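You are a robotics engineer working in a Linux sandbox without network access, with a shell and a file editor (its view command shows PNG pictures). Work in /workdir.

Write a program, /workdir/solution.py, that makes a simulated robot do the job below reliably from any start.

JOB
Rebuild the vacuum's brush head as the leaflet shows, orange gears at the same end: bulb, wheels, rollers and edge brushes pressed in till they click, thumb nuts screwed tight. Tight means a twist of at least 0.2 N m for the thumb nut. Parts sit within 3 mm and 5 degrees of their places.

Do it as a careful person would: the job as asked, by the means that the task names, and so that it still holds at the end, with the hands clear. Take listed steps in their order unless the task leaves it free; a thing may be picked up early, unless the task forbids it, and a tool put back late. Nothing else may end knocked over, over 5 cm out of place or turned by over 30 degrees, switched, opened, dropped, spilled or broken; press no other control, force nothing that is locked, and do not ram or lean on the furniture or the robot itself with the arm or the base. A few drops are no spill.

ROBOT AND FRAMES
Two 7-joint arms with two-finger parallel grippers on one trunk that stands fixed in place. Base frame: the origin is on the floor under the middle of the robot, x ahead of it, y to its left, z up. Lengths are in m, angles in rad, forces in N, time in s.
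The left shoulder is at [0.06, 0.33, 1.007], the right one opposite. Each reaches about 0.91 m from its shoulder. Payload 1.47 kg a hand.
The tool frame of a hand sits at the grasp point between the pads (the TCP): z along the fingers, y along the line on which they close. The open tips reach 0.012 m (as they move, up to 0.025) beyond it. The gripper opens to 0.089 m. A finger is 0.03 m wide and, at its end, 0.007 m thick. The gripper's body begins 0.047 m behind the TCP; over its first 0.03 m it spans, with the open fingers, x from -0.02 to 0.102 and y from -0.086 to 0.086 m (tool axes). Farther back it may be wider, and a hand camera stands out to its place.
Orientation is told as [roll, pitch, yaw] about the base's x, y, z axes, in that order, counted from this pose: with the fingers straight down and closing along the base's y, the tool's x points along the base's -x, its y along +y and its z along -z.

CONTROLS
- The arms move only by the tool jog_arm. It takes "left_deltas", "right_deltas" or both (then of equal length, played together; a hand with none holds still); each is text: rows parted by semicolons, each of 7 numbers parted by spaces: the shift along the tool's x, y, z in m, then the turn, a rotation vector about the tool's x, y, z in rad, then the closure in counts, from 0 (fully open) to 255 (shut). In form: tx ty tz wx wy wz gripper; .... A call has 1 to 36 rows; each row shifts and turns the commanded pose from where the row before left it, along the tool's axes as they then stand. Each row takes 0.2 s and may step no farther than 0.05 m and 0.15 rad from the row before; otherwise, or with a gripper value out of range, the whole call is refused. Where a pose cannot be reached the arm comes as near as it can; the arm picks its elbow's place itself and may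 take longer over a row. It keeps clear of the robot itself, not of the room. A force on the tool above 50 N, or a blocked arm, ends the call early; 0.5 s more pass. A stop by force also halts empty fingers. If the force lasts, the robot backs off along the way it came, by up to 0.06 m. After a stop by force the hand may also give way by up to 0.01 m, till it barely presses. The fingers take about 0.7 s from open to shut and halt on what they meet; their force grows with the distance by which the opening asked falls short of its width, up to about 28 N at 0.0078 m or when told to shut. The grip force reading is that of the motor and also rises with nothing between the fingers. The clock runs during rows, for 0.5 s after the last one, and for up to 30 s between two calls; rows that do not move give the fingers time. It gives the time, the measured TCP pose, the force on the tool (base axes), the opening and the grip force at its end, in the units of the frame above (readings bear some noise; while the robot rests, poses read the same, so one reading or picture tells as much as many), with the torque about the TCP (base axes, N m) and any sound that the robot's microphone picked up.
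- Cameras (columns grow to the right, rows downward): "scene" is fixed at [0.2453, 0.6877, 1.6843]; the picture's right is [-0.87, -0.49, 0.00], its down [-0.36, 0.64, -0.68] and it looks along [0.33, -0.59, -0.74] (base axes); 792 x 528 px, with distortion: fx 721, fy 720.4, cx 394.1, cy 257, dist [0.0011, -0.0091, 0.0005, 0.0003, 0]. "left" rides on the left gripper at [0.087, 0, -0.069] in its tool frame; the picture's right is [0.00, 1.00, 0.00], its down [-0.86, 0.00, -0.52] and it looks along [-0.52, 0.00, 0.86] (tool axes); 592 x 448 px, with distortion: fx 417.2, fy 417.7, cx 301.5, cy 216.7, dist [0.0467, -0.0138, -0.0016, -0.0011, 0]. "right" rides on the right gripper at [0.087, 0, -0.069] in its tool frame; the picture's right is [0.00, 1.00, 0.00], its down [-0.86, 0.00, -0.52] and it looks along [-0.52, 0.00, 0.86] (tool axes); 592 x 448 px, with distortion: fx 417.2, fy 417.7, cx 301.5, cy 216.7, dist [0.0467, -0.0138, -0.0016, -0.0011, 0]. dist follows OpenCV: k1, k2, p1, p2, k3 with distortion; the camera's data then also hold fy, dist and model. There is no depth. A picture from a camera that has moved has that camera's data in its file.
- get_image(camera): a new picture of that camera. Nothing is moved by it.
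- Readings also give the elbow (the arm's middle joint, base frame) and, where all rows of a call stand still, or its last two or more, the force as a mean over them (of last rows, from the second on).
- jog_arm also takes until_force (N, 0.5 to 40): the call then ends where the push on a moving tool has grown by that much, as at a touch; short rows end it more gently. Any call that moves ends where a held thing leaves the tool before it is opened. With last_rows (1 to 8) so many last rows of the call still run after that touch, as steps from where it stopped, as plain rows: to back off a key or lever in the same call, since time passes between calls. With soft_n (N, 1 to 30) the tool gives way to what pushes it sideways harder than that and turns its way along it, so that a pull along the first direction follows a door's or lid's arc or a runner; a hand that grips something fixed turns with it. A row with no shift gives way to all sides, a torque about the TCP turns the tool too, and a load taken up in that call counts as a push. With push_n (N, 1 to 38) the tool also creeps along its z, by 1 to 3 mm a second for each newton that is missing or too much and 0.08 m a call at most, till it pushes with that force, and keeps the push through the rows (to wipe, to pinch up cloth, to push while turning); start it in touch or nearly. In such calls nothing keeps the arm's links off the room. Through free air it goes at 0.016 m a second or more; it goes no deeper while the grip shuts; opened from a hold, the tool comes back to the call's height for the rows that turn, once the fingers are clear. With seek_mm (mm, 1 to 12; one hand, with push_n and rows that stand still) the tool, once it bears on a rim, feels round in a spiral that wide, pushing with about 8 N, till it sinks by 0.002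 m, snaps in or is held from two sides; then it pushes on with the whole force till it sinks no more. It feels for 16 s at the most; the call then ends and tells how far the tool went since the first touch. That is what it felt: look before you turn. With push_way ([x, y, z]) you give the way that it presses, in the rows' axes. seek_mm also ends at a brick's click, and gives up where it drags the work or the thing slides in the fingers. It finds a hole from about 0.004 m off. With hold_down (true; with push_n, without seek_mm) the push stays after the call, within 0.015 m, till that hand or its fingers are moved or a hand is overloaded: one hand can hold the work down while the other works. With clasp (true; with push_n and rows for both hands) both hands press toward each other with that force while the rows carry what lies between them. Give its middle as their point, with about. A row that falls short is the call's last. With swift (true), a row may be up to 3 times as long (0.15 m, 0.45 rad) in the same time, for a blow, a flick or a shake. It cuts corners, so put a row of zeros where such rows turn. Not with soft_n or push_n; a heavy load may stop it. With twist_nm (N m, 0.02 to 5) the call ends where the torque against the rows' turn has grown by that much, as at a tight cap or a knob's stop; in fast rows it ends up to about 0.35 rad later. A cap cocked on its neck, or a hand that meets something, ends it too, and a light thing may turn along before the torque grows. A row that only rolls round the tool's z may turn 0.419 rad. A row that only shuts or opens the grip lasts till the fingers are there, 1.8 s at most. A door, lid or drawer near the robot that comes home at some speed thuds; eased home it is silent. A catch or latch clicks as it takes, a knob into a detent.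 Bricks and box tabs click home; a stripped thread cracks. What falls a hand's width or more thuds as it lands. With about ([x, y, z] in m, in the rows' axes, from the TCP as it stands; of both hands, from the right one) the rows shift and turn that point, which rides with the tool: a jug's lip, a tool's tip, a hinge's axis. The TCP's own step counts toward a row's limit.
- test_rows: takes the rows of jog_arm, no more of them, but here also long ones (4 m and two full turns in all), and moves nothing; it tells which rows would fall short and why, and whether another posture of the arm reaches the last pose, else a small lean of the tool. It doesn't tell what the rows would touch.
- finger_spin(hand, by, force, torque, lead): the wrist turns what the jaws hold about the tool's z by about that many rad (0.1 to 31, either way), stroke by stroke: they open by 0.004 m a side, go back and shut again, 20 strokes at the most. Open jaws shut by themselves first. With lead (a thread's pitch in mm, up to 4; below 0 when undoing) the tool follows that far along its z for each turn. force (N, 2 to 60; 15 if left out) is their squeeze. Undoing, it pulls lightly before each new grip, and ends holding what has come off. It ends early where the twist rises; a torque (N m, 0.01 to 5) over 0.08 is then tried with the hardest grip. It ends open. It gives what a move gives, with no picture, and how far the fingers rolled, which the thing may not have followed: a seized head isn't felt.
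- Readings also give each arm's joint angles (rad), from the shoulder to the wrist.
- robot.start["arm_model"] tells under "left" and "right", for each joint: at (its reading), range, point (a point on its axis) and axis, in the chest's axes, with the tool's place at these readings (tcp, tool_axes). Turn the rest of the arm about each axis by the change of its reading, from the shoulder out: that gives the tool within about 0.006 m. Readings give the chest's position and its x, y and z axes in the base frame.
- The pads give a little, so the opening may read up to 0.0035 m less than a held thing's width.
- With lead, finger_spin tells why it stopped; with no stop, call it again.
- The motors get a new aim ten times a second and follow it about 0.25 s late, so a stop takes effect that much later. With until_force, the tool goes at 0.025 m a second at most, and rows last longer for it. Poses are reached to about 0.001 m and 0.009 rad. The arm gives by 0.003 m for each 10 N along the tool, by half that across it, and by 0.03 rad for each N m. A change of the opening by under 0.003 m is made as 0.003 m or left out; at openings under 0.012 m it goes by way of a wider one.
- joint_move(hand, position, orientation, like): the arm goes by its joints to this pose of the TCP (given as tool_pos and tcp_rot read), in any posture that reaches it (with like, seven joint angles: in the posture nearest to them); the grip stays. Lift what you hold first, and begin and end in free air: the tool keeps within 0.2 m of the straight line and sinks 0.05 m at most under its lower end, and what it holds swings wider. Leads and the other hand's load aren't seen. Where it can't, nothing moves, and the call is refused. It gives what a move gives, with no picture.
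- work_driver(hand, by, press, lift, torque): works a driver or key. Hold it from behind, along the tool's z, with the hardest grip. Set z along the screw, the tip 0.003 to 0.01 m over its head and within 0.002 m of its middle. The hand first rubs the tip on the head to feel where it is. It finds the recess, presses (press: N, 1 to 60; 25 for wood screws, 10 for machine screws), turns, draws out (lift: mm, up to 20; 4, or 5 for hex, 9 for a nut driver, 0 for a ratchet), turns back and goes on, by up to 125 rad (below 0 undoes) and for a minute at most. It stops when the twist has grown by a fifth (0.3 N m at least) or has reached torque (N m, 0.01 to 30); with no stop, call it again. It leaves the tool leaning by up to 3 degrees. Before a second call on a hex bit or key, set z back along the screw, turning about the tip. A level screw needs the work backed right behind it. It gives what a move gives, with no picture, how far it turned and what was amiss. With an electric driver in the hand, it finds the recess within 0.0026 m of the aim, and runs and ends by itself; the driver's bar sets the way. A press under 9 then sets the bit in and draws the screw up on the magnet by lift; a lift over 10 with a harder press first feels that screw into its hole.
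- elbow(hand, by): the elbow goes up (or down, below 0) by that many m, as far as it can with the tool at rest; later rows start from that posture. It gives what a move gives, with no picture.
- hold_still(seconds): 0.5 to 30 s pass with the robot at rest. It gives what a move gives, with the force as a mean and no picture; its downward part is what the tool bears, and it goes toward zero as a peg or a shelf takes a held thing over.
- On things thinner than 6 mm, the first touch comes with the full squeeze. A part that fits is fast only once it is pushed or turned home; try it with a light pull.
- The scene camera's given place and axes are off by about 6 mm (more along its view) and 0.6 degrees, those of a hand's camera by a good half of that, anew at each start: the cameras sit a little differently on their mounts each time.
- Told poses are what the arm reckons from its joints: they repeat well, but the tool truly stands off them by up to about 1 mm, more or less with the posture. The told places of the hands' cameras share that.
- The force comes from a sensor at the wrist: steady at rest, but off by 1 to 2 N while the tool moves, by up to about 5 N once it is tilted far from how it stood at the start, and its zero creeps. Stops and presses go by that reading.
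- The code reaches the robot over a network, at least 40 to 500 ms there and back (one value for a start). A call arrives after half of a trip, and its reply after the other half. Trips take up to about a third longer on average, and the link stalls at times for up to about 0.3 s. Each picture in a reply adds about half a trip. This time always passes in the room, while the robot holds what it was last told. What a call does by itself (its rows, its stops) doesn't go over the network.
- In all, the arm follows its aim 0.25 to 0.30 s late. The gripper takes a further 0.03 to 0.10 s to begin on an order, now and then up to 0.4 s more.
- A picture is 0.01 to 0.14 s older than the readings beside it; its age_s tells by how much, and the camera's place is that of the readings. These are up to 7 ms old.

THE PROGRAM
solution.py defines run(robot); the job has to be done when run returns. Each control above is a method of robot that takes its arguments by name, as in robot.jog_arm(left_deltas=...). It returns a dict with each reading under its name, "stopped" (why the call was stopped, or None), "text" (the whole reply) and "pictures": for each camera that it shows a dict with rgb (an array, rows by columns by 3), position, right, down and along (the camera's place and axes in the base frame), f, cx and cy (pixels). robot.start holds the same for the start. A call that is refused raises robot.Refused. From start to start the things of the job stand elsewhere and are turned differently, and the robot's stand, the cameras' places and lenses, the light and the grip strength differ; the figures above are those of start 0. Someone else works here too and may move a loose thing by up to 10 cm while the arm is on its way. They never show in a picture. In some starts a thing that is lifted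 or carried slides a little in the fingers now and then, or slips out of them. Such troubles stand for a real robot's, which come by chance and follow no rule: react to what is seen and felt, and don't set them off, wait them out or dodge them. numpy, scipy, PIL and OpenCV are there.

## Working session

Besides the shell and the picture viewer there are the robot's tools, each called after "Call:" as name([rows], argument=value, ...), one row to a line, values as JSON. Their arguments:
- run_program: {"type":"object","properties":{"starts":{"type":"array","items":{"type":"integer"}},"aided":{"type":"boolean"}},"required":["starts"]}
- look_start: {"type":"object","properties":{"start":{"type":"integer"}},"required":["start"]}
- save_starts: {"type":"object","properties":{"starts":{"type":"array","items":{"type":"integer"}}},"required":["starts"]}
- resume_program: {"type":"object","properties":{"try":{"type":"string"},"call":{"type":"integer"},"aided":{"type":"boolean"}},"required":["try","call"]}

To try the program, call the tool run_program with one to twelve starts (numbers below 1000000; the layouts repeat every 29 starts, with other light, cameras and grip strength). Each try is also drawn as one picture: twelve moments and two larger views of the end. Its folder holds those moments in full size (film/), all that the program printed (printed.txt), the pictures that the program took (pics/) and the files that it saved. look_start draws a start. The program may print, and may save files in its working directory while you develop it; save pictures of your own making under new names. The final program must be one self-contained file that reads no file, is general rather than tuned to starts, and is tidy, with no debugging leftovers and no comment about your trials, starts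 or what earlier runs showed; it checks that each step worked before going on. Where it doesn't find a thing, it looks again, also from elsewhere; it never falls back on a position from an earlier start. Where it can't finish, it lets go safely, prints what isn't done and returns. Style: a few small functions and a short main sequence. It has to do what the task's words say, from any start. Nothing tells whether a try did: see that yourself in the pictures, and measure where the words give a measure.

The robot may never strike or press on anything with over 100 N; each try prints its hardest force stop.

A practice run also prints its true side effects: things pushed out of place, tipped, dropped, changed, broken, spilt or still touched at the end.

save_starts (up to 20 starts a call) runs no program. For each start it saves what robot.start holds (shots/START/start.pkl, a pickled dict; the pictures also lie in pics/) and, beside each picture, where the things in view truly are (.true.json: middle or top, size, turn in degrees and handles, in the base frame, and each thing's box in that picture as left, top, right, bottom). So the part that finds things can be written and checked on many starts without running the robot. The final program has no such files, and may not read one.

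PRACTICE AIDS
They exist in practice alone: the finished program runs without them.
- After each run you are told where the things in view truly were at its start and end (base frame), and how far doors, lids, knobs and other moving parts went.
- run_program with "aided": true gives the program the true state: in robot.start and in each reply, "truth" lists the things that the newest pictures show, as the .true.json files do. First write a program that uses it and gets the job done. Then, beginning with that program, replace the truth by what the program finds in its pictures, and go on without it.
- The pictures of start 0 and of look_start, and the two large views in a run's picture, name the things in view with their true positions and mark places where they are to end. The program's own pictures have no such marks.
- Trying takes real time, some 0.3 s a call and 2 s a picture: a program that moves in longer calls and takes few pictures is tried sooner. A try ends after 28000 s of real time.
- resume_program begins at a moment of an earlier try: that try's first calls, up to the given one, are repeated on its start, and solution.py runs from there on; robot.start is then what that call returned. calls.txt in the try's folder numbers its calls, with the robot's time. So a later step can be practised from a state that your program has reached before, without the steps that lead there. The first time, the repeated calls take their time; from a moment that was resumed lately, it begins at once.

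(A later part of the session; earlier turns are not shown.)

View /workdir/runs/029_start430/film.png

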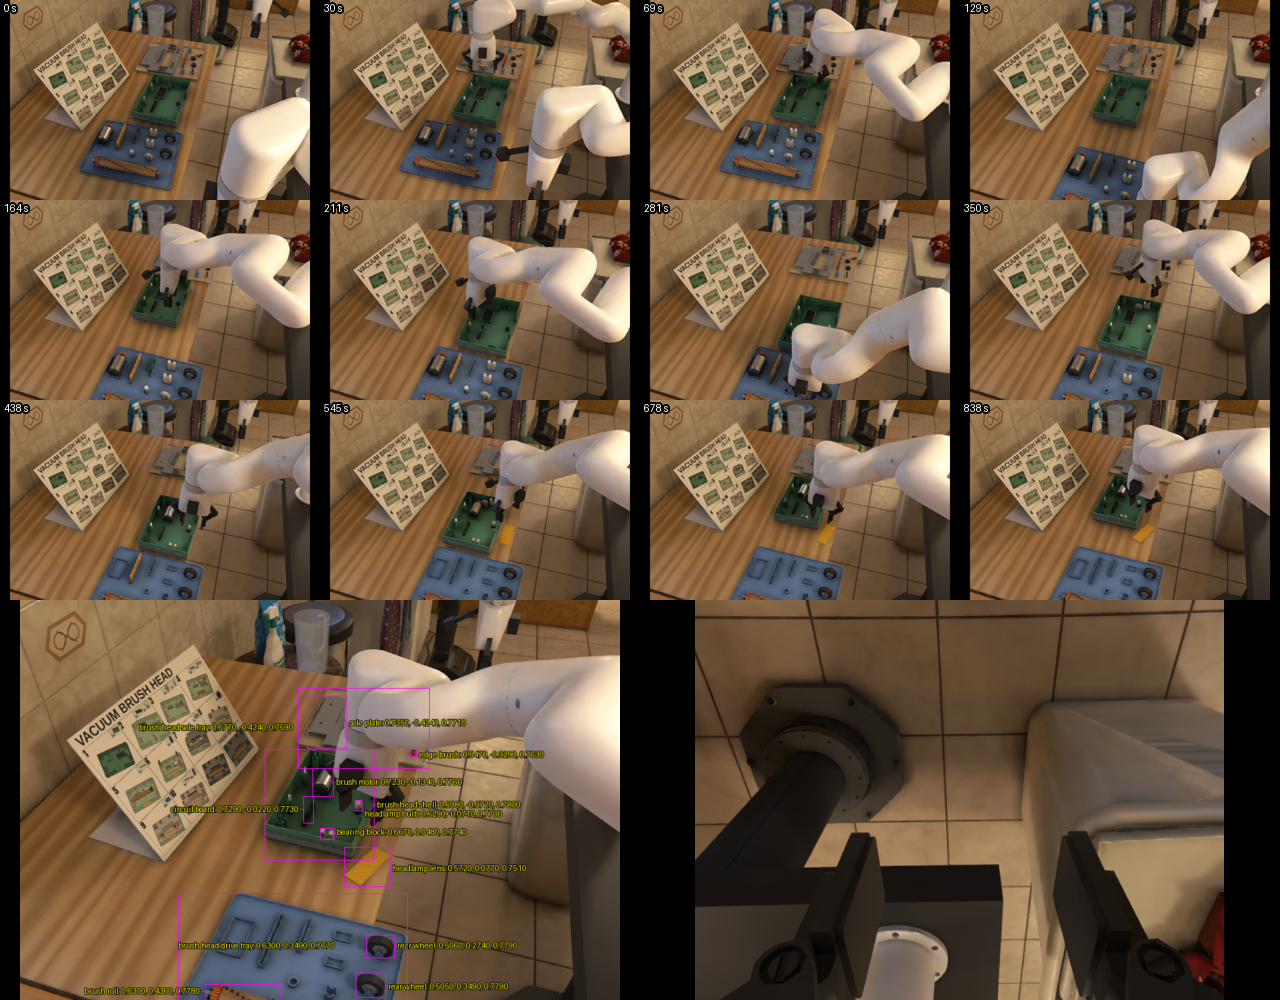

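```bash
cd /workdir; cat dev/t.sh; source dev/t.sh; t 029_start430 197 300 a 230 | cut -c1-230
```

```text
# t RUN from to [a]: the trace between two states
t () { awk -v a=$2 -v b=$3 '/^--- state/{if($3==a)f=1; if($3==b)f=0} f' runs/$1/trace.txt | sed 's/; the commanded pose.*//; s/ real [0-9]*//; s/ T \[[^]]*\]//; s/\[(.stops so far.*//' | if [ -z "$4" ]; then grep -v "jog_a\|joint\|^    slide"; else grep -v "^    slide"; fi | cut -c1-${5:-170}; }
--- state 197 lens
  #198 t438 jog_a L  [530.5, 159.5, 164.3] [-0.2, 0.1, 90.4] F [0.4, -1.1, -0.3] w60.0 f0 q3 0.55  
  #199 pic left 
    match shell span 0.012 -> 0.71 [625.2, 63.4, 0.3, 0.0, 0.0, -89.7]
  #200 t440 jog_a L  [530.3, 160.2, 89.0] [0.2, 0.0, 90.4] F [0.3, -1.2, -0.6] w18.0 f0 q3 0.51  
  #201 t442 jog_a L {'until_force': 5} [530.5, 159.3, 54.6] [0.2, 0.0, 90.4] F [0.4, -1.2, -0.4] w17.7 f0 q3 0.48  
  #202 t443 jog_a L  [530.6, 159.3, 54.8] [0.2, -0.1, 90.2] F [0.1, -1.1, -0.3] w2.7 f26 q3 0.48  
  #203 t447 jog_a L {'until_force': 20} [596.3, 157.1, 54.8] [0.2, -0.1, 89.9] F [-1.5, -1.6, 0.1] w3.2 f25 q3 0.44  
  #204 t448 jog_a L  [596.8, 157.4, 54.9] [0.2, -0.1, 89.8] F [0.3, -1.3, -0.2] w18.0 f0 q3 0.44  
  #205 t449 jog_a L  [597.0, 157.6, 84.9] [0.2, -0.1, 89.8] F [0.3, -1.3, -0.4] w18.0 f0 q3 0.46  
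  #206 t450 jog_a L  [595.9, 157.3, 164.3] [0.3, -0.1, 89.8] F [0.1, -1.1, -1.0] w18.0 f0 q3 0.49  
  #207 t452 jog_a L  [596.9, 157.4, 165.2] [0.2, -0.1, 89.8] F [0.1, -1.2, -0.3] w59.2 f0 q3 0.49  
  #208 pic left 
    match shell span 0.012 -> 0.70 [690.3, 61.2, 0.3, -0.0, 0.0, -90.1]
    next_move === lens left (1, 3.2, 3, (0, 0, 0), 0) grasp [0.0, 0.0, 28.0, 0.0, 0.0, 0.0] open [0.019 0.008] 
  #209 t458 jog_a L  [692.2, 304.3, 126.6] [0.0, -0.3, -90.0] F [0.1, -1.3, -0.5] w59.2 f0   
  #210 pic left 
    match drive tray span 0.012 -> 0.49 [629.9, 350.9, -0.4, -0.1, 0.1, -89.8]
    confirm lens True 0.89 seat 259.1
    locate lens local [47.6, 62.0, 24.1, -0.0, -0.0, -0.0] 
  #211 t461 jog_a L  [692.5, 304.3, 86.9] [-0.1, -0.1, -89.6] F [0.3, -1.4, -0.1] w19.2 f0   
  #212 t463 jog_a L {'until_force': 5} [692.0, 303.6, 50.9] [-0.1, -0.1, -89.6] F [0.1, -1.3, -0.4] w19.2 f0   
  #213 t464 jog_a L  [692.0, 303.6, 50.9] [-0.1, -0.1, -90.1] F [0.3, -1.2, -0.2] w2.7 f25   
  #214 t465 jog_a L  [692.8, 304.0, 75.9] [-0.1, -0.1, -90.1] F [0.3, -1.4, -0.5] w2.7 f25   
  #215 t472 jog_a L  [600.2, 60.5, 126.5] [-0.2, 0.1, 90.0] F [0.0, -1.2, -0.3] w2.7 f25 q3 0.53  
  #216 pic left 
    held lens 
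    match shell span 0.012 -> 0.61 [689.8, 61.3, -0.1, 0.1, 0.0, -90.1]
  #217 t474 jog_a L {'until_force': 6} [600.4, 61.4, 99.2] [-0.2, 0.0, 90.0] F [0.2, -1.2, -0.4] w2.7 f25 q3 0.52  
  #218 pic left 
    held lens 
  #219 t475 jog_a L {'until_force': 6} [600.2, 61.4, 94.9] [-0.2, 0.0, 90.1] F [0.2, -1.1, -0.4] w2.7 f24 q3 0.52  
  #220 t480 jog_a L {'until_force': 4} [600.2, 61.3, 63.6] [-0.2, -0.1, 90.0] F [0.1, -1.0, 0.0] w2.7 f25 q3 0.49 row 20 (left hand): FORCE
    lower lens HIGH 12.4
  #221 t486 jog_a L {'push_n': 4} [600.3, 61.7, 63.6] [-0.5, 0.0, 89.6] F [0.7, -1.6, 3.2] w2.7 f25 q3 0.49  
  #222 t488 jog_a L {'push_n': 2, 'soft_n': 1} [600.7, 61.4, 63.8] [-0.2, -0.3, 89.6] F [0.1, -1.1, 2.7] w2.7 f24 q3 0.49  
    rub lens 0.002 RUBBED 12.6
  #223 t489 jog_a L {'until_force': 4} [600.5, 61.4, 63.9] [-0.2, -0.5, 89.7] F [0.5, -1.7, 1.2] w2.7 f25 q3 0.49 row 4 (left hand): FORCE
    lower lens HIGH 12.7
  #224 t495 jog_a L {'push_n': 4} [600.8, 62.0, 63.5] [0.0, -0.4, 89.5] F [-0.1, -0.3, 4.2] w2.7 f25 q3 0.48  
  #225 t497 jog_a L {'push_n': 2, 'soft_n': 1} [600.4, 61.7, 63.7] [0.1, -0.7, 89.6] F [0.8, -1.8, 0.6] w2.7 f25 q3 0.48  
    rub lens 0.003 RUBBED 12.5
  #226 t498 jog_a L {'until_force': 4} [600.7, 61.7, 63.7] [0.1, -0.8, 89.5] F [0.6, -1.4, 0.4] w2.7 f25 q3 0.48 row 3 (left hand): FORCE
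    lower lens HIGH 12.5
  #227 t504 jog_a L {'push_n': 4} [600.6, 60.1, 63.3] [-0.4, -0.7, 89.0] F [1.6, -3.5, 2.9] w3.2 f25 q3 0.48  
  #228 t505 jog_a L {'push_n': 2, 'soft_n': 1} [600.6, 60.2, 63.3] [-0.3, -0.7, 89.1] F [1.7, -3.5, 1.8] w3.2 f25 q3 0.48  
    rub lens 0.004 RUBBED 12.1
  #229 t506 jog_a L {'until_force': 4} [600.6, 60.2, 63.3] [-0.2, -0.7, 89.1] F [1.0, -2.1, 0.5] w3.2 f26 q3 0.48 row 3 (left hand): FORCE
    lower lens HIGH 12.1
  #230 t508 jog_a L  [600.2, 60.9, 93.1] [-0.1, -0.7, 89.6] F [0.4, -1.2, -0.8] w3.2 f26 q3 0.50  
  #231 t510 jog_a L  [572.2, 152.5, 123.1] [0.1, -0.1, 90.1] F [0.8, -1.6, -0.4] w2.7 f25 q3 0.52  
  #232 t514 jog_a L {'until_force': 6} [572.7, 152.1, 59.7] [-0.2, -0.2, 90.1] F [0.2, -1.5, 0.4] w2.7 f25 q3 0.47 row 2 (left hand): FORCE
  #233 t515 jog_a L {'until_force': 6} [572.2, 152.4, 59.4] [-0.3, -0.4, 90.1] F [0.1, -1.0, -0.1] w3.2 f25 q3 0.47 row 1 (left hand): FORCE
  #234 t516 jog_a L {'until_force': 4} [572.7, 152.2, 59.4] [0.2, -0.3, 90.0] F [0.1, -0.9, 0.1] w3.2 f25 q3 0.47 row 3 (left hand): FORCE
    lower lens HIGH 12.1
  #235 t518 jog_a L  [572.3, 152.8, 79.6] [0.1, 0.2, 90.0] F [0.1, -1.3, -0.4] w3.2 f25 q3 0.49  
    gauge lens slid [-0.1, 0.5, 11.4]
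  #236 t520 jog_a L  [599.8, 61.3, 138.5] [0.3, 0.1, 89.6] F [0.3, -1.7, -0.3] w0.0 f20 q3 0.51 row 8 (left hand): the held thing left the tool
Mishap: the lens slipped out of the fingers.
  #237 t521 jog_a L  [599.8, 61.6, 138.5] [0.3, 0.1, 89.6] F [0.4, -1.5, -0.3] w8.0 f0 q3 0.51  
  #238 t523 jog_a L  [636.9, 42.3, 238.4] [0.0, -0.2, 153.5] F [0.1, -1.3, -0.6] w88.7 f0   
  #239 pic left 
  #240 t526 jog_a L  [591.8, 20.0, 239.9] [-0.3, -0.1, 79.1] F [0.3, -1.4, -0.1] w88.7 f0 q3 0.53  
  #241 pic left 
  #242 t531 jog_a L  [627.6, 92.5, 239.3] [0.1, -0.2, -132.0] F [0.3, -1.2, -0.7] w88.7 f0   
  #243 pic left 
    rummage lens 3 views span 0.120 -> 0.81 [558.5, 83.3, 752.6, 67.1, 67.9, 71.1]
  #244 t545 jog_a L  [563.2, 81.5, 128.0] [0.1, -0.1, 153.7] F [0.6, -1.1, -0.9] w88.7 f0   
  #245 pic left 
  #246 t548 jog_a L  [557.8, 77.2, 128.6] [0.0, 0.0, 79.2] F [0.2, -1.4, -0.5] w88.7 f0 q3 0.52  
  #247 pic left 
  #248 t553 jog_a L  [562.0, 87.5, 127.8] [0.0, -0.1, -131.6] F [0.6, -1.4, -0.3] w88.7 f0   
  #249 pic left 
    rummage lens 3 views span 0.012 -> 0.84 [558.2, 83.2, 752.4, 70.8, -69.7, -68.5]
    hunt lens on table [558.2, 83.2, 2.4, 68.3, 68.5, 70.6] 
  #250 t565 jog_a L  [622.5, 200.4, 165.3] [0.1, 0.1, 179.6] F [0.3, -1.3, -0.3] w60.0 f0   
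  #251 pic left 
    match shell span 0.012 -> 0.72 [689.9, 59.0, -0.9, 0.0, -0.1, -90.6]
  #252 t567 jog_a L  [624.5, 197.7, 90.0] [-0.4, 0.0, 179.2] F [0.3, -1.6, -0.5] w18.4 f0   
  #253 t569 jog_a L {'until_force': 5} [623.8, 198.7, 55.6] [0.1, 0.0, 179.2] F [0.1, -1.8, -0.6] w18.4 f0   
  #254 t570 jog_a L  [623.5, 198.6, 55.5] [0.0, 0.1, 179.2] F [-0.7, -1.8, -0.6] w3.2 f26   
  #255 t576 jog_a L {'until_force': 20} [623.2, 68.8, 55.2] [0.0, 0.2, -179.6] F [0.3, 0.4, 2.5] w3.2 f25   
  #256 t577 jog_a L  [623.1, 68.1, 55.0] [0.2, -0.3, -179.6] F [0.5, -1.5, -0.6] w18.0 f0   
  #257 t578 jog_a L  [623.0, 67.8, 85.4] [0.2, -0.2, -179.6] F [0.4, -1.4, -0.6] w18.0 f0   
  #258 t580 jog_a L  [622.8, 68.0, 165.0] [0.2, -0.3, -179.6] F [0.4, -1.4, -0.7] w18.0 f0   
  #259 t581 jog_a L  [623.0, 68.0, 165.3] [0.2, -0.3, -179.6] F [0.4, -1.4, -0.5] w60.0 f0   
  #260 pic left 
    match shell span 0.012 -> 0.69 [693.1, -68.7, -0.7, 0.1, -0.0, -89.0]
  #261 t583 jog_a L  [596.8, 64.8, 239.6] [0.1, 0.0, 153.5] F [0.7, -1.4, -0.5] w88.7 f0   
  #262 pic left 
  #263 t586 jog_a L  [550.3, 41.0, 239.1] [-0.1, -0.1, 79.0] F [0.5, -1.4, -0.6] w88.7 f0 q3 0.53  
  #264 pic left 
  #265 t591 jog_a L  [586.8, 114.8, 239.2] [0.0, -0.2, -131.8] F [0.4, -1.7, -0.4] w88.7 f0   
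  #266 pic left 
    rummage lens 3 views span 0.120 -> 0.81 [558.3, 83.2, 752.5, 67.2, 68.1, 70.8]
  #267 t594 jog_a L  [563.8, 80.0, 128.2] [-0.2, -0.1, 153.8] F [0.8, -1.8, -0.1] w88.7 f0   
  #268 pic left 
  #269 t598 jog_a L  [556.9, 79.1, 126.1] [0.0, -0.1, 79.1] F [0.7, -1.3, -0.4] w88.7 f0 q3 0.50  
  #270 pic left 
  #271 t604 jog_a L  [561.9, 86.9, 128.1] [0.1, -0.2, -131.6] F [0.2, -1.4, -0.4] w88.7 f0   
  #272 pic left 
    rummage lens 3 views span 0.012 -> 0.81 [558.2, 83.1, 753.9, 65.6, 65.5, 72.5]
    hunt lens on table [558.2, 83.1, 3.9, 65.6, 65.5, 72.5] 
    next_move === lens left (2, 40, -0.5, (40, 0, 0), 0) grasp [40.0, 23.2, -0.0, -90.0, -0.0, -0.0] open [0.056 0.056] SPARE [582.7, 0.0, 190.0, 0.0, 0.0, 0.0]
  #273 t610 jog_a L  [550.5, 122.4, 102.0] [-5.3, -0.6, 90.5] F [0.3, -1.2, -0.4] w60.0 f0 q3 0.43  
  #274 pic left 
    confirm lens True 0.68 seat 159.4
    locate lens local [558.4, 81.5, 3.9, 65.6, 65.5, 72.4] 
  #275 t611 jog_a L  [552.6, 120.5, 62.3] [-5.3, -0.6, 90.6] F [0.4, -1.1, -0.4] w55.9 f0   
  #276 t613 jog_a L {'until_force': 5} [556.0, 120.8, 27.5] [-5.3, -0.6, 90.6] F [0.6, -1.4, -0.5] w55.9 f0   
  #277 t615 jog_a L  [556.0, 121.0, 27.6] [-5.3, -0.6, 90.6] F [0.7, -1.5, -0.4] w0.0 f22   
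  #278 t616 jog_a L  [556.1, 120.9, 27.5] [-5.3, -0.6, 90.6] F [0.8, -1.2, -0.4] w55.9 f0   
  #279 t618 jog_a L  [553.0, 121.0, 61.9] [-5.3, -0.5, 90.6] F [0.6, -1.1, -0.8] w55.9 f0   
Mishap: the fingers did not get hold of the lens.
  #280 t619 jog_a L  [553.6, 121.4, 91.9] [-5.3, -0.6, 90.6] F [0.5, -1.0, -0.8] w55.9 f0 q3 0.42  
  #281 t620 jog_a L  [553.5, 121.3, 144.2] [-5.3, -0.6, 90.6] F [0.6, -0.9, -0.9] w55.9 f0 q3 0.45  
  #282 t623 jog_a L  [596.5, 61.9, 240.1] [0.2, -0.1, 153.6] F [0.5, -1.2, -0.6] w88.7 f0   
  #283 pic left 
  #284 t626 jog_a L  [550.0, 39.8, 239.2] [-0.1, -0.1, 78.6] F [0.4, -1.1, -0.3] w88.7 f0 q3 0.53  
  #285 pic left 
  #286 t631 jog_a L  [586.1, 112.6, 239.3] [-0.2, 0.0, -132.0] F [0.3, -1.3, -0.4] w88.7 f0   
  #287 pic left 
    rummage lens 3 views span 0.120 -> 0.83 [571.4, 80.9, 752.4, 65.7, -76.6, -74.4]
  #288 t644 jog_a L  [576.5, 78.6, 127.5] [0.2, -0.1, 153.7] F [0.5, -1.5, -0.5] w88.7 f0   
  #289 pic left 
  #290 t647 jog_a L  [570.7, 74.7, 127.4] [-0.1, 0.1, 79.4] F [1.0, -1.1, -0.5] w88.7 f0 q3 0.54  
  #291 pic left 
  #292 t652 jog_a L  [574.9, 85.1, 127.2] [-0.1, 0.1, -131.3] F [0.5, -1.2, -0.9] w88.7 f0   
  #293 pic left 
    rummage lens 3 views span 0.012 -> 0.83 [571.7, 80.9, 752.0, 65.5, -75.8, -75.6]
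    hunt lens on table [571.7, 80.9, 2.0, 73.0, 62.4, 63.3] 
    next_move === lens left (2, 40, -0.5, (40, 0, 0), 0) grasp [40.0, 23.2, -0.0, -90.0, -0.0, -0.0] open [0.056 0.056] SPARE [582.7, 0.0, 190.0, 0.0, 0.0, 0.0]
  #294 t667 jog_a L  [576.2, 119.6, 100.4] [-0.6, -0.1, 81.3] F [0.4, -1.1, -1.0] w60.0 f0 q3 0.50  
  #295 pic left 
    confirm lens True 0.81 seat 154.9
    locate lens local [571.5, 79.9, 1.9, 73.2, 62.2, 63.0] 
  #296 t668 jog_a L  [577.4, 119.0, 60.7] [-0.4, -0.3, 81.0] F [0.4, -1.3, -0.1] w55.9 f0 q3 0.47  
  #297 t670 jog_a L {'until_force': 5} [577.2, 119.0, 25.5] [-0.4, -0.3, 81.0] F [0.5, -1.3, -0.6] w55.9 f0 q3 0.44  
  #298 t672 jog_a L  [577.1, 118.7, 27.2] [-0.5, -0.2, 80.9] F [-0.6, -1.2, 3.3] w0.0 f23 q3 0.44  
  #299 t673 jog_a L  [577.7, 118.8, 25.3] [-0.5, -0.6, 81.0] F [0.6, -1.2, -0.4] w55.9 f0 q3 0.43  
  #300 t675 jog_a L  [577.5, 119.0, 60.7] [-0.5, -0.5, 81.0] F [0.4, -1.3, -0.6] w55.9 f0 q3 0.46  
Mishap: the fingers did not get hold of the lens.
  #301 t677 jog_a L  [578.0, 119.2, 90.6] [-0.5, -0.5, 81.0] F [0.6, -1.1, -0.6] w55.9 f0 q3 0.48  
  #302 t678 jog_a L  [577.7, 119.5, 144.3] [-0.5, -0.6, 81.0] F [0.5, -1.4, -0.9] w55.9 f0 q3 0.51  
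  #303 t680 jog_a L  [609.6, 61.8, 240.1] [0.1, -0.2, 154.0] F [1.0, -1.1, -0.5] w88.7 f0   
  #304 pic left 
  #305 t684 jog_a L  [563.7, 38.3, 239.5] [-0.1, -0.2, 79.2] F [0.2, -1.1, -0.8] w88.7 f0 q3 0.54  
  #306 pic left 
  #307 t688 jog_a L  [599.9, 110.5, 239.5] [0.1, -0.2, -131.5] F [0.5, -1.0, -0.7] w88.7 f0   
  #308 pic left 
    rummage lens 3 views span 0.120 -> 0.82 [561.2, 81.4, 752.2, -62.2, 76.9, -78.6]
  #309 t702 jog_a L  [565.9, 78.9, 126.8] [-0.1, 0.1, 153.4] F [0.2, -1.2, -0.4] w88.7 f0   
  #310 pic left 
  #311 t706 jog_a L  [560.7, 76.2, 126.6] [0.0, 0.1, 79.0] F [0.8, -1.2, -0.2] w88.7 f0 q3 0.54  
  #312 pic left 
  #313 t710 jog_a L  [564.7, 85.9, 127.8] [0.0, -0.1, -131.9] F [0.8, -1.1, -0.4] w88.7 f0   
  #314 pic left 
    rummage lens 3 views span 0.012 -> 0.84 [561.6, 81.3, 752.1, 64.0, -78.6, -77.5]
    hunt lens on table [561.6, 81.3, 2.1, 73.8, 59.8, 61.0] 
    next_move === lens left (2, 40, -0.5, (40, 0, 0), 0) grasp [40.0, 23.2, -0.0, -90.0, -0.0, -0.0] open [0.056 0.056] SPARE [582.7, 0.0, 190.0, 0.0, 0.0, 0.0]
  #315 t726 jog_a L  [568.7, 120.8, 99.6] [-0.7, -0.1, 78.3] F [0.4, -1.0, -0.5] w60.0 f0 q3 0.51  
  #316 pic left 
    confirm lens True 0.80 seat 157.8
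    locate lens local [561.3, 80.4, 2.0, 74.0, 59.6, 60.8] 
  #317 t727 jog_a L  [568.3, 119.4, 60.1] [-0.8, 0.0, 77.9] F [0.7, -1.2, -0.5] w55.9 f0 q3 0.48  
  #318 t729 jog_a L {'until_force': 5} [569.3, 119.3, 25.1] [-0.8, -0.1, 77.8] F [0.5, -0.9, -0.6] w55.9 f0 q3 0.45  
  #319 t731 jog_a L  [570.1, 118.9, 27.3] [-1.1, 0.0, 77.8] F [-0.5, -0.9, 4.1] w0.0 f22 q3 0.45  
  #320 t733 jog_a L  [570.0, 119.2, 27.4] [-1.0, 0.0, 77.8] F [0.6, -1.0, -0.8] w55.9 f0 q3 0.45  
  #321 t734 jog_a L  [568.8, 119.6, 59.7] [-1.0, 0.0, 77.9] F [0.4, -1.3, -0.8] w55.9 f0 q3 0.48  
Mishap: the fingers did not get hold of the lens.
  #322 t736 jog_a L  [569.0, 119.4, 90.7] [-1.0, 0.0, 77.8] F [0.3, -0.9, -0.8] w55.9 f0 q3 0.50  
  #323 t737 jog_a L  [569.0, 118.8, 145.6] [-1.0, 0.0, 77.8] F [0.5, -0.8, -0.8] w55.9 f0 q3 0.53  
  #324 t740 jog_a L  [599.6, 61.4, 239.1] [-0.3, 0.1, 153.7] F [0.8, -1.0, -0.7] w88.7 f0   
  #325 pic left 
  #326 t743 jog_a L  [553.4, 38.9, 240.1] [-0.1, -0.4, 78.9] F [0.7, -1.0, -0.5] w88.7 f0 q3 0.55  
  #327 pic left 
  #328 t748 jog_a L  [589.7, 111.1, 240.5] [-0.1, -0.3, -131.7] F [0.6, -1.1, -0.7] w88.7 f0   
  #329 pic left 
    rummage lens 3 views span 0.120 -> 0.81 [575.9, 77.5, 752.4, 75.0, 56.3, 58.3]
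  #330 t762 jog_a L  [581.4, 74.6, 127.8] [-0.1, -0.3, 153.8] F [0.7, -0.9, -0.5] w88.7 f0   
  #331 pic left 
  #332 t765 jog_a L  [575.2, 71.8, 128.0] [-0.1, -0.2, 79.5] F [0.7, -1.3, -0.5] w88.7 f0 q3 0.56  
  #333 pic left 
  #334 t770 jog_a L  [579.8, 81.6, 127.6] [0.1, -0.2, -131.6] F [0.7, -0.9, -0.5] w88.7 f0   
  #335 pic left 
    rummage lens 3 views span 0.012 -> 0.84 [575.9, 77.2, 752.2, 61.9, -81.4, -80.5]
    hunt lens on table [575.9, 77.2, 2.2, 75.5, 56.7, 58.1] 
    next_move === lens left (2, 40, -0.5, (40, 0, 0), 0) grasp [40.0, 23.2, -0.0, -90.0, -0.0, -0.0] open [0.056 0.056] SPARE [582.7, 0.0, 190.0, 0.0, 0.0, 0.0]
  #336 t784 jog_a L  [585.4, 115.6, 99.8] [-1.0, -0.3, 74.2] F [0.8, -0.7, -0.8] w59.7 f0 q3 0.54  
  #337 pic left 
    confirm lens True 0.84 seat 150.8
    locate lens local [575.5, 76.5, 2.1, 75.6, 56.6, 57.9] 
  #338 t786 jog_a L  [585.1, 115.1, 60.2] [-1.1, -0.3, 74.2] F [0.7, -1.0, -0.5] w55.6 f0 q3 0.51  
  #339 t788 jog_a L {'until_force': 5} [585.5, 115.0, 25.1] [-1.0, -0.2, 74.2] F [0.5, -0.9, -0.4] w55.6 f0 q3 0.47  
  #340 t789 jog_a L  [586.0, 114.6, 27.2] [-0.8, -0.3, 74.2] F [-0.2, -0.7, 3.7] w0.0 f22 q3 0.47  
  #341 t791 jog_a L  [585.9, 114.6, 27.0] [-0.7, -0.4, 74.2] F [0.6, -1.1, -0.2] w55.6 f0 q3 0.47  
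  #342 t793 jog_a L  [584.7, 115.0, 60.6] [-0.7, -0.3, 74.2] F [0.5, -1.0, -0.7] w55.6 f0 q3 0.51  
Mishap: the fingers did not get hold of the lens.
  #343 t794 jog_a L  [585.1, 115.3, 90.6] [-0.8, -0.3, 74.2] F [0.7, -1.0, -0.8] w55.6 f0 q3 0.53  
  #344 t796 jog_a L  [584.7, 115.3, 145.0] [-0.8, -0.4, 74.2] F [0.7, -0.9, -0.5] w55.6 f0 q3 0.56  
  #345 t799 jog_a L  [613.3, 58.5, 239.0] [-0.1, 0.1, 153.9] F [0.7, -0.8, -0.5] w88.7 f0   
  #346 pic left 
  #347 t802 jog_a L  [567.4, 35.8, 239.5] [0.0, 0.0, 79.4] F [0.6, -0.7, -0.8] w88.7 f0 q3 0.56  
  #348 pic left 
  #349 t806 jog_a L  [603.7, 107.7, 239.8] [0.1, -0.1, -131.8] F [0.8, -0.9, -0.3] w88.7 f0   
  #350 pic left 
    rummage lens 3 views span 0.120 -> 0.83 [576.8, 76.6, 752.7, 74.3, 54.4, 57.4]
  #351 t810 jog_a L  [582.1, 73.8, 127.0] [0.1, -0.2, 154.0] F [0.7, -1.1, -0.5] w88.7 f0   
  #352 pic left 
  #353 t814 jog_a L  [576.5, 71.4, 126.9] [-0.1, -0.2, 79.2] F [0.6, -0.9, -0.7] w88.7 f0 q3 0.57  
  #354 pic left 
  #355 t819 jog_a L  [580.9, 80.8, 127.0] [-0.1, -0.2, -131.7] F [0.9, -1.0, -0.6] w88.7 f0   
  #356 pic left 
    rummage lens 3 views span 0.012 -> 0.85 [576.8, 76.4, 752.3, 75.9, 55.4, 57.0]
    hunt lens on table [576.8, 76.4, 2.3, 75.9, 55.4, 57.0] 
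    next_move === lens left (2, 40, -0.5, (40, 0, 0), 0) grasp [40.0, 23.2, -0.0, -90.0, -0.0, -0.0] open [0.056 0.056] SPARE [582.7, 0.0, 190.0, 0.0, 0.0, 0.0]
  #357 t825 jog_a L  [587.0, 114.8, 100.5] [-1.0, -0.2, 72.7] F [0.7, -1.1, -0.5] w59.7 f0 q3 0.54  
  #358 pic left 
    confirm lens True 0.84 seat 149.8
    locate lens local [576.2, 75.6, 2.1, 75.9, 55.3, 56.8] 
  #359 t826 jog_a L  [586.4, 113.8, 60.2] [-1.0, -0.3, 72.7] F [0.7, -0.9, -0.2] w55.6 f0 q3 0.51  
  #360 t828 jog_a L {'until_force': 5} [587.9, 113.9, 26.0] [-1.0, -0.3, 72.3] F [0.6, -1.3, -0.4] w55.6 f0 q3 0.48  
  #361 t830 jog_a L  [587.3, 113.8, 27.3] [-1.3, -0.2, 72.3] F [-0.3, -1.4, 2.2] w0.0 f21 q3 0.48  
  #362 t831 jog_a L  [587.6, 113.5, 25.8] [-1.5, -0.2, 72.3] F [0.7, -0.8, -0.7] w55.3 f0 q3 0.48  
  #363 t833 jog_a L  [586.8, 114.2, 59.8] [-1.5, -0.2, 72.3] F [0.6, -0.9, -0.5] w55.3 f0 q3 0.51  
Mishap: the fingers did not get hold of the lens.
  #364 t835 jog_a L  [586.5, 114.7, 89.7] [-1.5, -0.2, 72.3] F [0.8, -1.3, -0.6] w55.3 f0 q3 0.53  
  #365 t836 jog_a L  [586.1, 115.3, 144.9] [-1.5, -0.2, 72.4] F [0.7, -1.2, -0.7] w55.3 f0 q3 0.57  
DEV FAIL lens Trouble('the lens could not be fitted')
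Traceback (most recent call last):
  File "solution.py", line 1878, in install
    try: return _install(b, part)
                ~~~~~~~~^^^^^^^^^
  File "solution.py", line 1779, in install
    raise Trouble(f"the {part.name} could not be fitted")
<run_path>.Trouble: the lens could not be fitted

Stopped: the lens could not be fitted.
  #366 t837 jog_a L  [585.5, 115.1, 194.8] [-1.5, -0.1, 72.3] F [0.6, -1.1, -0.3] w55.3 f0 q3 0.59  
  #367 t838 jog_a R  [420.5, -419.5, 230.4] [0.2, 0.0, 179.7] F [-0.4, -0.3, -0.5] w60.0 f0   
Not done: make the lens fast in its seat, make the brush roll fast in its seat, make the rear wheel fast in its seat, make the rear wheel fast in its seat, make the sole plate fast in its seat, make the thumb nut fast in its seat,
```

```bash
cd /workdir; cat src/b_things.py; cat src/d_arm.py
```

```text
# ---------------------------------------------------------------- the things of the job
# Millimetres. In the shell, x runs to the gears' end, y to the rear wheels and z up.

def mirrored(half):
    return half(-1) + half(1)


def tray(half_x, half_y):
    return box(half_x, half_y, (0, 4)) + pocket(0, 0, half_x - 3, half_y - 3, (4, 11.3), 3)


SHELL = (box(140, 95, (0, 4.2)) + box(140, (92, 95), (4, 44)) + pocket(-50, 30, 30.8, 1.6, (4, 15), 2.6)
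         + pocket(50, 26, 36.3, 19.3, (4, 18), 2.6) + box((13.7, 86.3), (6.7, 45.3), (4, 8)) + rod(Z, (4, 13.6), 8.9, (0, -69, 0))
         + forks(102, -1.1, 7.5, 7.7, 3.25, (4, 22, 31.6))
         + mirrored(lambda s: box((s * 137, s * 140), 95, (4, 44)) + box((s * 46.4, s * 140), (-95, -92), (4, 44))
                    + box((s * 46.4, s * 55), (-87.8, -84.8), (4, 44)) + box((s * 52.2, s * 55), (-95, -84.8), (4, 44))
                    + box((s * 140, s * 144), 93, (6, 19.6)) + pocket(s * 119, -33, 7, 14, (4, 20), 2.6)
                    + forks(s * 115, 67, 9.5, 7.7, 3.25, (4, 39.4, 48.3))
                    + rod(Z, (4, 44), 7.2, (s * 50, 73, 0)) + rod(Z, (44, 59), 3.1, (s * 50, 73, 0))))
DRIVE_TRAY = (tray(125, 165) + pocket(72.5, 10, 30.6, 1.4, (4, 12.4), 2.8) + pocket(47.5, 62, 52, 2, (4, 12.4), 2.8)
              + pocket(38.5, 128.5, 35.3, 18.7, (4, 12.4), 2.8) + rod(Z, (4, 11.4), 8.9, (-17.5, 0, 0))
              + forks(-22.5, -64.6, 7.5, 7.5, 3.2, (4, 20.5, 26.4))
              + mirrored(lambda s: pocket(65 + s * 27.5, -55, 6.5, 13.5, (4, 12.4), 2.8)
                         + forks(40 + s * 37.5, -124.6, 9.4, 7.6, 3.2, (4, 26.2, 32.6))
                         + box((-93, -77), (s * 114.3, s * 117.3), (4, 24))))
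SOLE_TRAY = (tray(152.5, 165) + pocket(0, -72, 61.2, 2.7, (4, 12.2), 2.4)
             + mirrored(lambda s: forks(s * 105, -80, 14.3, 6, 2.8, (4, 13.7, 18.9))
                        + box((s * 76, s * 84), (-25, 141), (4, 12))))
PLATE = (box(140.2, (-95.2, -54.9), (0, 3)) + box(140.2, (-11.1, 41.2), (0, 3)) + box(97.2, (41, 69.8), (0, 3))
         + box(97.2, (76.3, 95.2), (0, 3)) + box(46.8, (41, 95.2), (0, 3)) + pocket(0, 3, 60.8, 2.7, (3, 13), 2.9)
         + mirrored(lambda s: box((s * 110.9, s * 140.2), (-95.2, 41.2), (0, 3)) + box((s * 53.2, s * 97.2), (41, 95.2), (0, 3))
                    + pocket(s * 127, -33.1, 7.1, 15.6, (3, 12.2), 2.9) + forks(s * 75, -75, 14.5, 6.4, 2.8, (3, 10.4, 16.6))))
BOARD = box(30, 1, 18.7) + box(3.5, 3, (-1, 5)) + mirrored(lambda s: box((s * 15, s * 25), 2.8, (-5, 6)))
BULB = rod(Z, (1, 8.8), 7.2, rims=False) + ball((0, 0, 8.8), 7.2) + ball((0, 0, 1), 7.2) + rod(Z, (-16, -5), 5)
IDLER = rod(X, 5.2, 15.1) + rod(X, 11.8, 2.4)
BLOCK = box(6.1, 13.1, (-20, 10.2)) + mirrored(lambda s: box(6.1, (s * 4.8, s * 13.1), (10.2, 20)))
MOTOR = rod(X, (-35, -27.3), 18.3) + rod(X, (-27.3, 34.6), 18.1) + rod(X, (34.6, 45.4), 2) + rod(X, (45.4, 56), 9.6)
LENS = box(51.2, 1.6, 20)
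ROLL = rod(X, (-108, 108.7), 16.3) + rod(X, 123.5, 3.7)
WHEEL = rod(X, 6.6, 22.4) + rod(X, 7, 12.8) + rod(X, 12.8, 2.5)
NUT = rod(Z, 6, 13) + rod(Z, (5.9, 6.05), 2.6)
ROLLER = rod(X, 11.9, 8.2) + rod(X, 17.8, 1.8, rims=False)
SQUEEGEE = box(59.8, 2, 10.5)
BRUSH = box(5.7, 14.7, (-9.3, 6.3)) + box(3.8, 12.6, (6.3, 9.7))

# Each thing's main colours, as the logarithms of red and of blue over green.
HUES = {"shell": (-0.23, -0.28), "drive tray": (-0.12, 0.17), "sole tray": (0.21, -0.31), "circuit board": (-0.42, -0.33),
        "bulb": (0.06, -0.05), "idler gear": (0.1, -0.14), "bearing block": (0.1, -0.14), "motor": ((0.12, -0.14), (0.67, -0.9)),
        "lens": (0.3, -0.7), "brush roll": (0.36, -0.44), "rear wheel": (0.06, -0.03), "sole plate": (0.11, -0.11),
        "thumb nut": (0.14, -0.16), "front roller": (-0.33, 0.33), "squeegee": (0.94, -0.28), "edge brush": (0.6, -0.68)}

# Marks that tell a part's ends apart: a point inside it, the way from there to its face, and whether that is orange.
MARKS = {"brush roll": np.array([(103, 0, 0, 0, 17 * np.cos(angle), 17 * np.sin(angle), 1) for angle in np.arange(12) * np.pi / 6]),
         "edge brush": np.array([(0, y, 3, *way, way[2] <= 0) for y in (-7, 0, 7) for way in ((0, 0, 6.7), (0, 0, -12.3), (5.7, 0, 0), (-5.7, 0, 0))])}


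class Frame:
    """A pose that rides on another frame, or stands by itself. What is loose lies flat on a floor, in any turn."""

    def __init__(self, base=None, local=np.eye(4), loose=False):
        self.base, self.local, self.loose = base, local, loose

    @property
    def ground(self):
        return np.eye(4) if self.base is None else self.base.pose

    @property
    def pose(self):
        return self.ground @ self.local

    def put(self, pose, base):
        self.base = base
        self.local = inv(self.ground) @ pose

    def rides_on(self, frame):
        return self is frame or (self.base is not None and self.base.rides_on(frame))


class Thing(Frame):
    """A frame with a shape, the turns about z that leave it the same, and the attitudes in which it may lie loose."""

    def __init__(self, name, solids, base, local=np.eye(4), turns=(0,), rests=(), loose=False):
        super().__init__(base, local, loose)
        self.name, self.shape, self.rests = name, Shape(solids), [turn(), *rests]
        self.turns = [at(yaw=yaw) for yaw in turns]
        self.sure = 0.5 if len(turns) > 2 else 0.37        # the support from which it counts as seen

    @property
    def points(self):
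        return carry(self.pose, self.shape.skin)


# The fingers close along that axis of the part, on that width, with their tips at that height over the spot, or short of it.
Grip = namedtuple("Grip", "axis width tips spot short", defaults=[(0, 0, 0), 0])


class Part(Thing):
    """A thing with its seat and the grips that take it there.

    For a part that lies astray there are further grips, the rolls about x that leave it the same,
    and the attitudes in which it stays standing when it is let go.
    """

    def __init__(self, name, solids, base, local, seat, grips, odd_grips=(), rolls=(0,), stands=(turn(),), clicks=False,
                 turns=(0, 180), **options):
        super().__init__(name, solids, base, local, turns, **options)
        self.seat, self.grips, self.stands, self.clicks = seat, grips, stands, clicks
        self.all_grips = [grip._replace(short=short) for short in (0, 4, 8) for grip in (*grips, *odd_grips)]
        self.plan, self.misses = None, []                   # how it was last taken up, and the poses that came to nothing
        self.scale = 0.5 if name == "idler gear" else 1     # in small pictures, its teeth merge into a plain rim
        self.alike = np.array([same @ turn(x=np.radians(roll)) for same in self.turns for roll in rolls])


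def parts_in_order(shell, drive, sole):
    """The parts in the order of the leaflet's steps."""
    both, any_angle = (1, -1), range(0, 360, 20)

    def ends(axis, width, tips, x):
        return [Grip(axis, width, tips, (s * x, 0, 0)) for s in both]

    plate = Part("sole plate", PLATE, sole, at(0, 58, 12.3), Frame(shell, at(z=44)), [Grip(Y, 11.2, 1.5, (0, 3, 3))],
                 turns=[0], stands=(), loose=True)
    return [
        Part("circuit board", BOARD, drive, at(72.5, 10, 23), Frame(shell, at(-50, 30, 23)), [Grip(Y, 6, -5)],
             [Grip(X, 60, -1.5, (0, 0, -8)), *ends(Z, 37.4, -1.5, 29)], turns=[0], stands=()),
        Part("bulb", BULB, drive, at(-17.5, 0, 20.2), Frame(shell, at(0, -69, 20.2)), [Grip(Y, 14.2, -4.5), Grip(Y, 14.2, -2, (0, 0, 4))],
             [Grip(Y, 10, -3, (0, 0, -19))], turns=any_angle, stands=(), clicks=True),
        Part("idler gear", IDLER, drive, at(-22.5, -64.6, 23), Frame(shell, at(102, -1.1, 27.5)), [Grip(Y, 30, -10), Grip(Y, 30, -3)],
             [Grip(X, 10.4, 4), Grip(Y, 4.8, 0, (6.2, 0, 0))], rolls=any_angle),
        *[Part("bearing block", BLOCK, drive, at(65 + s * 27.5, -55, 24.1), Frame(shell, at(s * 119, -33, 24.2)),
               [Grip(Y, 26.2, 0), Grip(X, 12.2, 11.8)],
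               [Grip(axis, width, -1, (0, 0, z)) for axis, width in ((Y, 26.2), (X, 12.2)) for z in (8, -8)]
               + [Grip(Z, 40, -3)]) for s in both],
        Part("motor", MOTOR, drive, at(38.5, 128.5, 22), Frame(shell, at(50, 27, 26)), [Grip(Y, 36.2, -6.5)],
             ends(Y, 36.2, -4, 18), turns=[0], rolls=any_angle),
        Part("lens", LENS, drive, at(47.5, 62, 24.1), Frame(shell, at(0, -90, 24.2)), [Grip(Y, 3.2, 3)],
             [*ends(Z, 40, -0.5, 40), *ends(Y, 3.2, 0, 35)], rolls=(0, 180), stands=()),
        Part("brush roll", ROLL, drive, at(-85, 0, 27.8, 90), Frame(shell, at(0, -33, 39)), [Grip(Y, 34.5, -11)],
             [Grip(Y, 34.5, -4), *ends(Y, 34.5, -4, 35)], turns=[0], rolls=any_angle),
        *[Part("rear wheel", WHEEL, drive, at(40 + s * 37.5, -124.6, 28.9), Frame(shell, at(s * 115, 67, 42.5)),
               [Grip(X, 13.6, 8)], [Grip(Y, 44.8, -4), Grip(Y, 5, 0, (8, 0, 0))], rolls=any_angle, clicks=True) for s in both],
        plate,
        *[Part("thumb nut", NUT, sole, at(z=10.2), Frame(shell, at(s * 50, 73, 54.5)), [Grip(Y, 26, -4.5)],
               [Grip(Y, 26, 0, (0, 0, 2))], turns=any_angle, rolls=(0, 180), stands=[turn(), turn(y=0.7)], loose=True) for s in both],
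        *[Part("front roller", ROLLER, sole, at(s * 105, -80, 15.8), Frame(plate, at(s * 75, -75, 12.2)),
               [Grip(Y, 16.4, -7), Grip(Y, 16.4, -2)], [Grip(X, 23.8, 2.8)], rolls=any_angle, clicks=True) for s in both],
        Part("squeegee", SQUEEGEE, sole, at(0, -72, 14.3), Frame(plate, at(0, 3, 13.5)), [Grip(Y, 4, 1.5)],
             [*ends(Z, 21, -0.9, 42), *ends(Y, 4, 0, 40)], rolls=(0, 180), stands=()),
        *[Part("edge brush", BRUSH, sole, at(z=13.3), Frame(plate, at(s * 127, -33.1, 12.3)),
               [Grip(Y, 29.4, 1), Grip(X, 11.4, 1), Grip(Y, 29.4, 0, (0, 0, 3))], [Grip(X, 11.4, -3), Grip(Z, 19, -3)],
               rests=[turn(y=np.pi / 2)], stands=[turn(y=-0.26)], loose=True, clicks=True) for s in both]]


# ---------------------------------------------------------------- arms

HOVER = TABLE + 0.145        # at this height of the TCP, a held part clears everything on the table


def hand_pose(point, yaw, lean=(0, 0)):
    """A hand turned by yaw (at pi its camera is on the far side), then leant by a level rotation vector."""
    return shift(*point) @ turn(*lean) @ turn(z=yaw) @ DOWN


def lean_of(pose):
    axis = np.cross([0, 0, -1.0], pose[:3, 2])
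    return unit(axis)[:2] * np.arctan2(np.linalg.norm(axis), -pose[2, 2])


class Arm(Frame):
    """One arm with its gripper and camera; as a frame, it is the measured tool pose."""

    def __init__(self, robot, side):
        super().__init__()
        self.robot, self.side, self.sign = robot, side, 1 if side == "left" else -1
        model, chest = robot.start["arm_model"][side], np.array(robot.start["chest position"])
        self.zero, self.limits = np.array(model["at"]), np.array(model["range"])
        self.pivots, self.axes = np.array(model["point"]) + chest, unit(np.array(model["axis"], float))
        self.zero_tool = shift(*(chest + model["tcp"])) @ turn(*Rotation.from_matrix(np.array(model["tool_axes"]).T).as_rotvec())
        self.shoulder = chest + [0.06, self.sign * 0.33, 0]
        self.mount = Frame(local=MOUNT)
        self.home = hand_pose([0.42, self.sign * 0.42, TABLE + 0.23], np.pi)
        self.closure = self.clicks = 0
        self.note(robot.start)
        self.aim = self.pose

    def note(self, reply):
        self.reply = reply
        self.clicks += "snap" in reply.get("heard", "")
        self.local = shift(*self.read("tool_pos")) @ turn(*Rotation.from_euler("xyz", self.read("tcp_rot")).as_rotvec()) @ DOWN

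    def read(self, name):
        return self.reply[f"{self.side}_{name}"]

    def holds(self, width, spare=0.004):
        return max(width - 0.005, 0.001) < self.read("gripper_width") < width + spare

    def bearing(self, pose):
        return np.arctan2(*(pose[:3, 3] - self.shoulder)[1::-1])

    def heading(self, pose):
        """The hand's yaw, counted so that the wrist's stop is never crossed between two headings."""
        yaw = yaw_of(turn(*-lean_of(pose)) @ pose @ DOWN)
        return self.bearing(pose) + (yaw - self.bearing(pose)) % (2 * np.pi)

    def posture(self, pose):
        """The joint angles for a pose with the elbow up, or None where it is not within easy reach."""
        bearing = self.bearing(pose)
        angles = np.array([-self.sign * bearing, 0.6, 0, 1.5, 0, 0.9, self.sign * (self.heading(pose) - bearing - np.pi)])
        for _ in range(20):
            link, axes, pivots = np.eye(4), [], []
            for axis, pivot, angle in zip(self.axes, self.pivots, angles - self.zero):
                axes.append(link[:3, :3] @ axis)
                pivots.append(carry(link, pivot))
                link = link @ shift(*pivot) @ turn(*axis * angle) @ shift(*-pivot)
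            tool = link @ self.zero_tool
            miss = np.r_[(pose - tool)[:3, 3], steps(pose @ inv(tool))[3:], -angles[2]]
            if np.abs(miss).max() < 1e-3:
                within = (angles > self.limits[:, 0] + 0.1).all() and (angles < self.limits[:, 1] - 0.1).all()
                return angles if within and angles[3] > 0.62 and abs(angles[6]) < 2.8 else None
            slopes = np.vstack([np.cross(axes, tool[:3, 3] - pivots).T, np.transpose(axes), np.eye(7)[2]])
            step = np.linalg.solve(slopes.T @ slopes + 1e-4 * np.eye(7), slopes.T @ miss)
            angles += step / max(1, 2 * np.abs(step).max())
        return None

    def reaches(self, *poses):
        return all(self.posture(pose) is not None for pose in poses)

    def settle(self, pose):
        """Go through free air to a pose, taking the elbow-up posture."""
        try:
            self.note(self.robot.joint_move(hand=self.side, position=pose[:3, 3].tolist(), like=self.posture(pose).tolist(),
                                            orientation=Rotation.from_matrix((pose @ DOWN)[:3, :3]).as_euler("xyz").tolist()))
            self.aim = self.pose if self.reply["stopped"] else pose
        except self.robot.Refused:
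            self.move(pose)

    def between(self, start, goal, pace):
        a, b = (np.r_[pose[:3, 3], self.heading(pose), lean_of(pose)] for pose in (start, goal))
        size = max(np.linalg.norm((b - a)[:3]) / pace, (abs(b[3] - a[3]) + np.linalg.norm((b - a)[4:])) / 0.14)
        return [hand_pose(c[:3], c[3], c[4:]) for c in np.linspace(a, b, int(size + 1.999))[1:]]

    def jog(self, path, **options):
        rows = ";".join(" ".join(f"{x:.6f}" for x in steps(inv(a) @ b)) + f" {self.closure}" for a, b in zip(path, path[1:]))
        self.note(self.robot.jog_arm(**{f"{self.side}_deltas": rows}, **options))
        self.aim = self.pose
        return not self.reply["stopped"] and not any("out of reach" in key for key in self.reply)

    def move(self, *goals, pace=0.045, opening=None, **options):
        """Go through these poses; tells whether the last one was reached without a stop."""
        if opening is not None:
            self.closure = round(255 * np.clip(1 - opening / 0.089, 0, 1))
        path = [self.aim]
        for goal in goals:
            path += self.between(path[-1], goal, pace)
        path += path * (len(path) == 1)
        if not all(self.jog(path[first:first + 37], **options) for first in range(0, len(path) - 1, 36)):
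            return False
        if (apart(path[-1], self.pose) < [0.002, 0.02]).all():      # so small a miss is mostly chance
            self.aim = nudge(path[-1], 0.35 * np.r_[(self.pose - path[-1])[:3, 3], steps(self.pose @ inv(path[-1]))[3:]])
        return True

    def push(self, newtons, *path, **options):
        """Bear down with that force, on the way through these poses and for a moment at the last."""
        path = [self.pose, *path]
        self.jog(path + path[-1:] * 4, push_n=newtons, push_way=(self.pose[:3, :3].T @ [0, 0, -1]).tolist(), **options)

    def ease(self):
        """Take the strain out of the arm after a push."""
        self.push(2, soft_n=1)

    def rise(self, by, pace=0.045):
        return self.move(raised(self.pose, by), pace=pace)

    def travel(self, goal, opening=None):
        """Go up, across and down to a pose; gently, if something is held."""
        path = [raised(pose, max(HOVER - pose[2, 3], 0)) for pose in (self.pose, goal)]
        free = self.move(*path, goal, opening=opening, pace=0.03 if self.closure == 255 else 0.045)
        if free and apart(self.pose, goal)[0] > 0.003:
            self.move(goal)
        if apart(self.pose, goal)[0] > 0.01:
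            raise Trouble(f"the {self.side} arm was stopped on its way: {self.reply['stopped']}")

    def park(self):
        """Go aside; what is held stays over the table."""
        home = shift(x=0.18 * (self.closure == 255)) @ self.home
        if apart(self.aim, home)[0] > 0.01:
            if self.pose[2, 2] < -0.4:
                self.travel(home)
            if abs(self.read("joint angles")[2]) > 0.25 or self.pose[2, 2] > -0.9:
                self.settle(home)

    def look(self, scale=1):
        picture = self.robot.get_image(camera=self.side)["pictures"][self.side]
        return View(picture, self.mount, self.pose, self.read("gripper_width"), scale)
```

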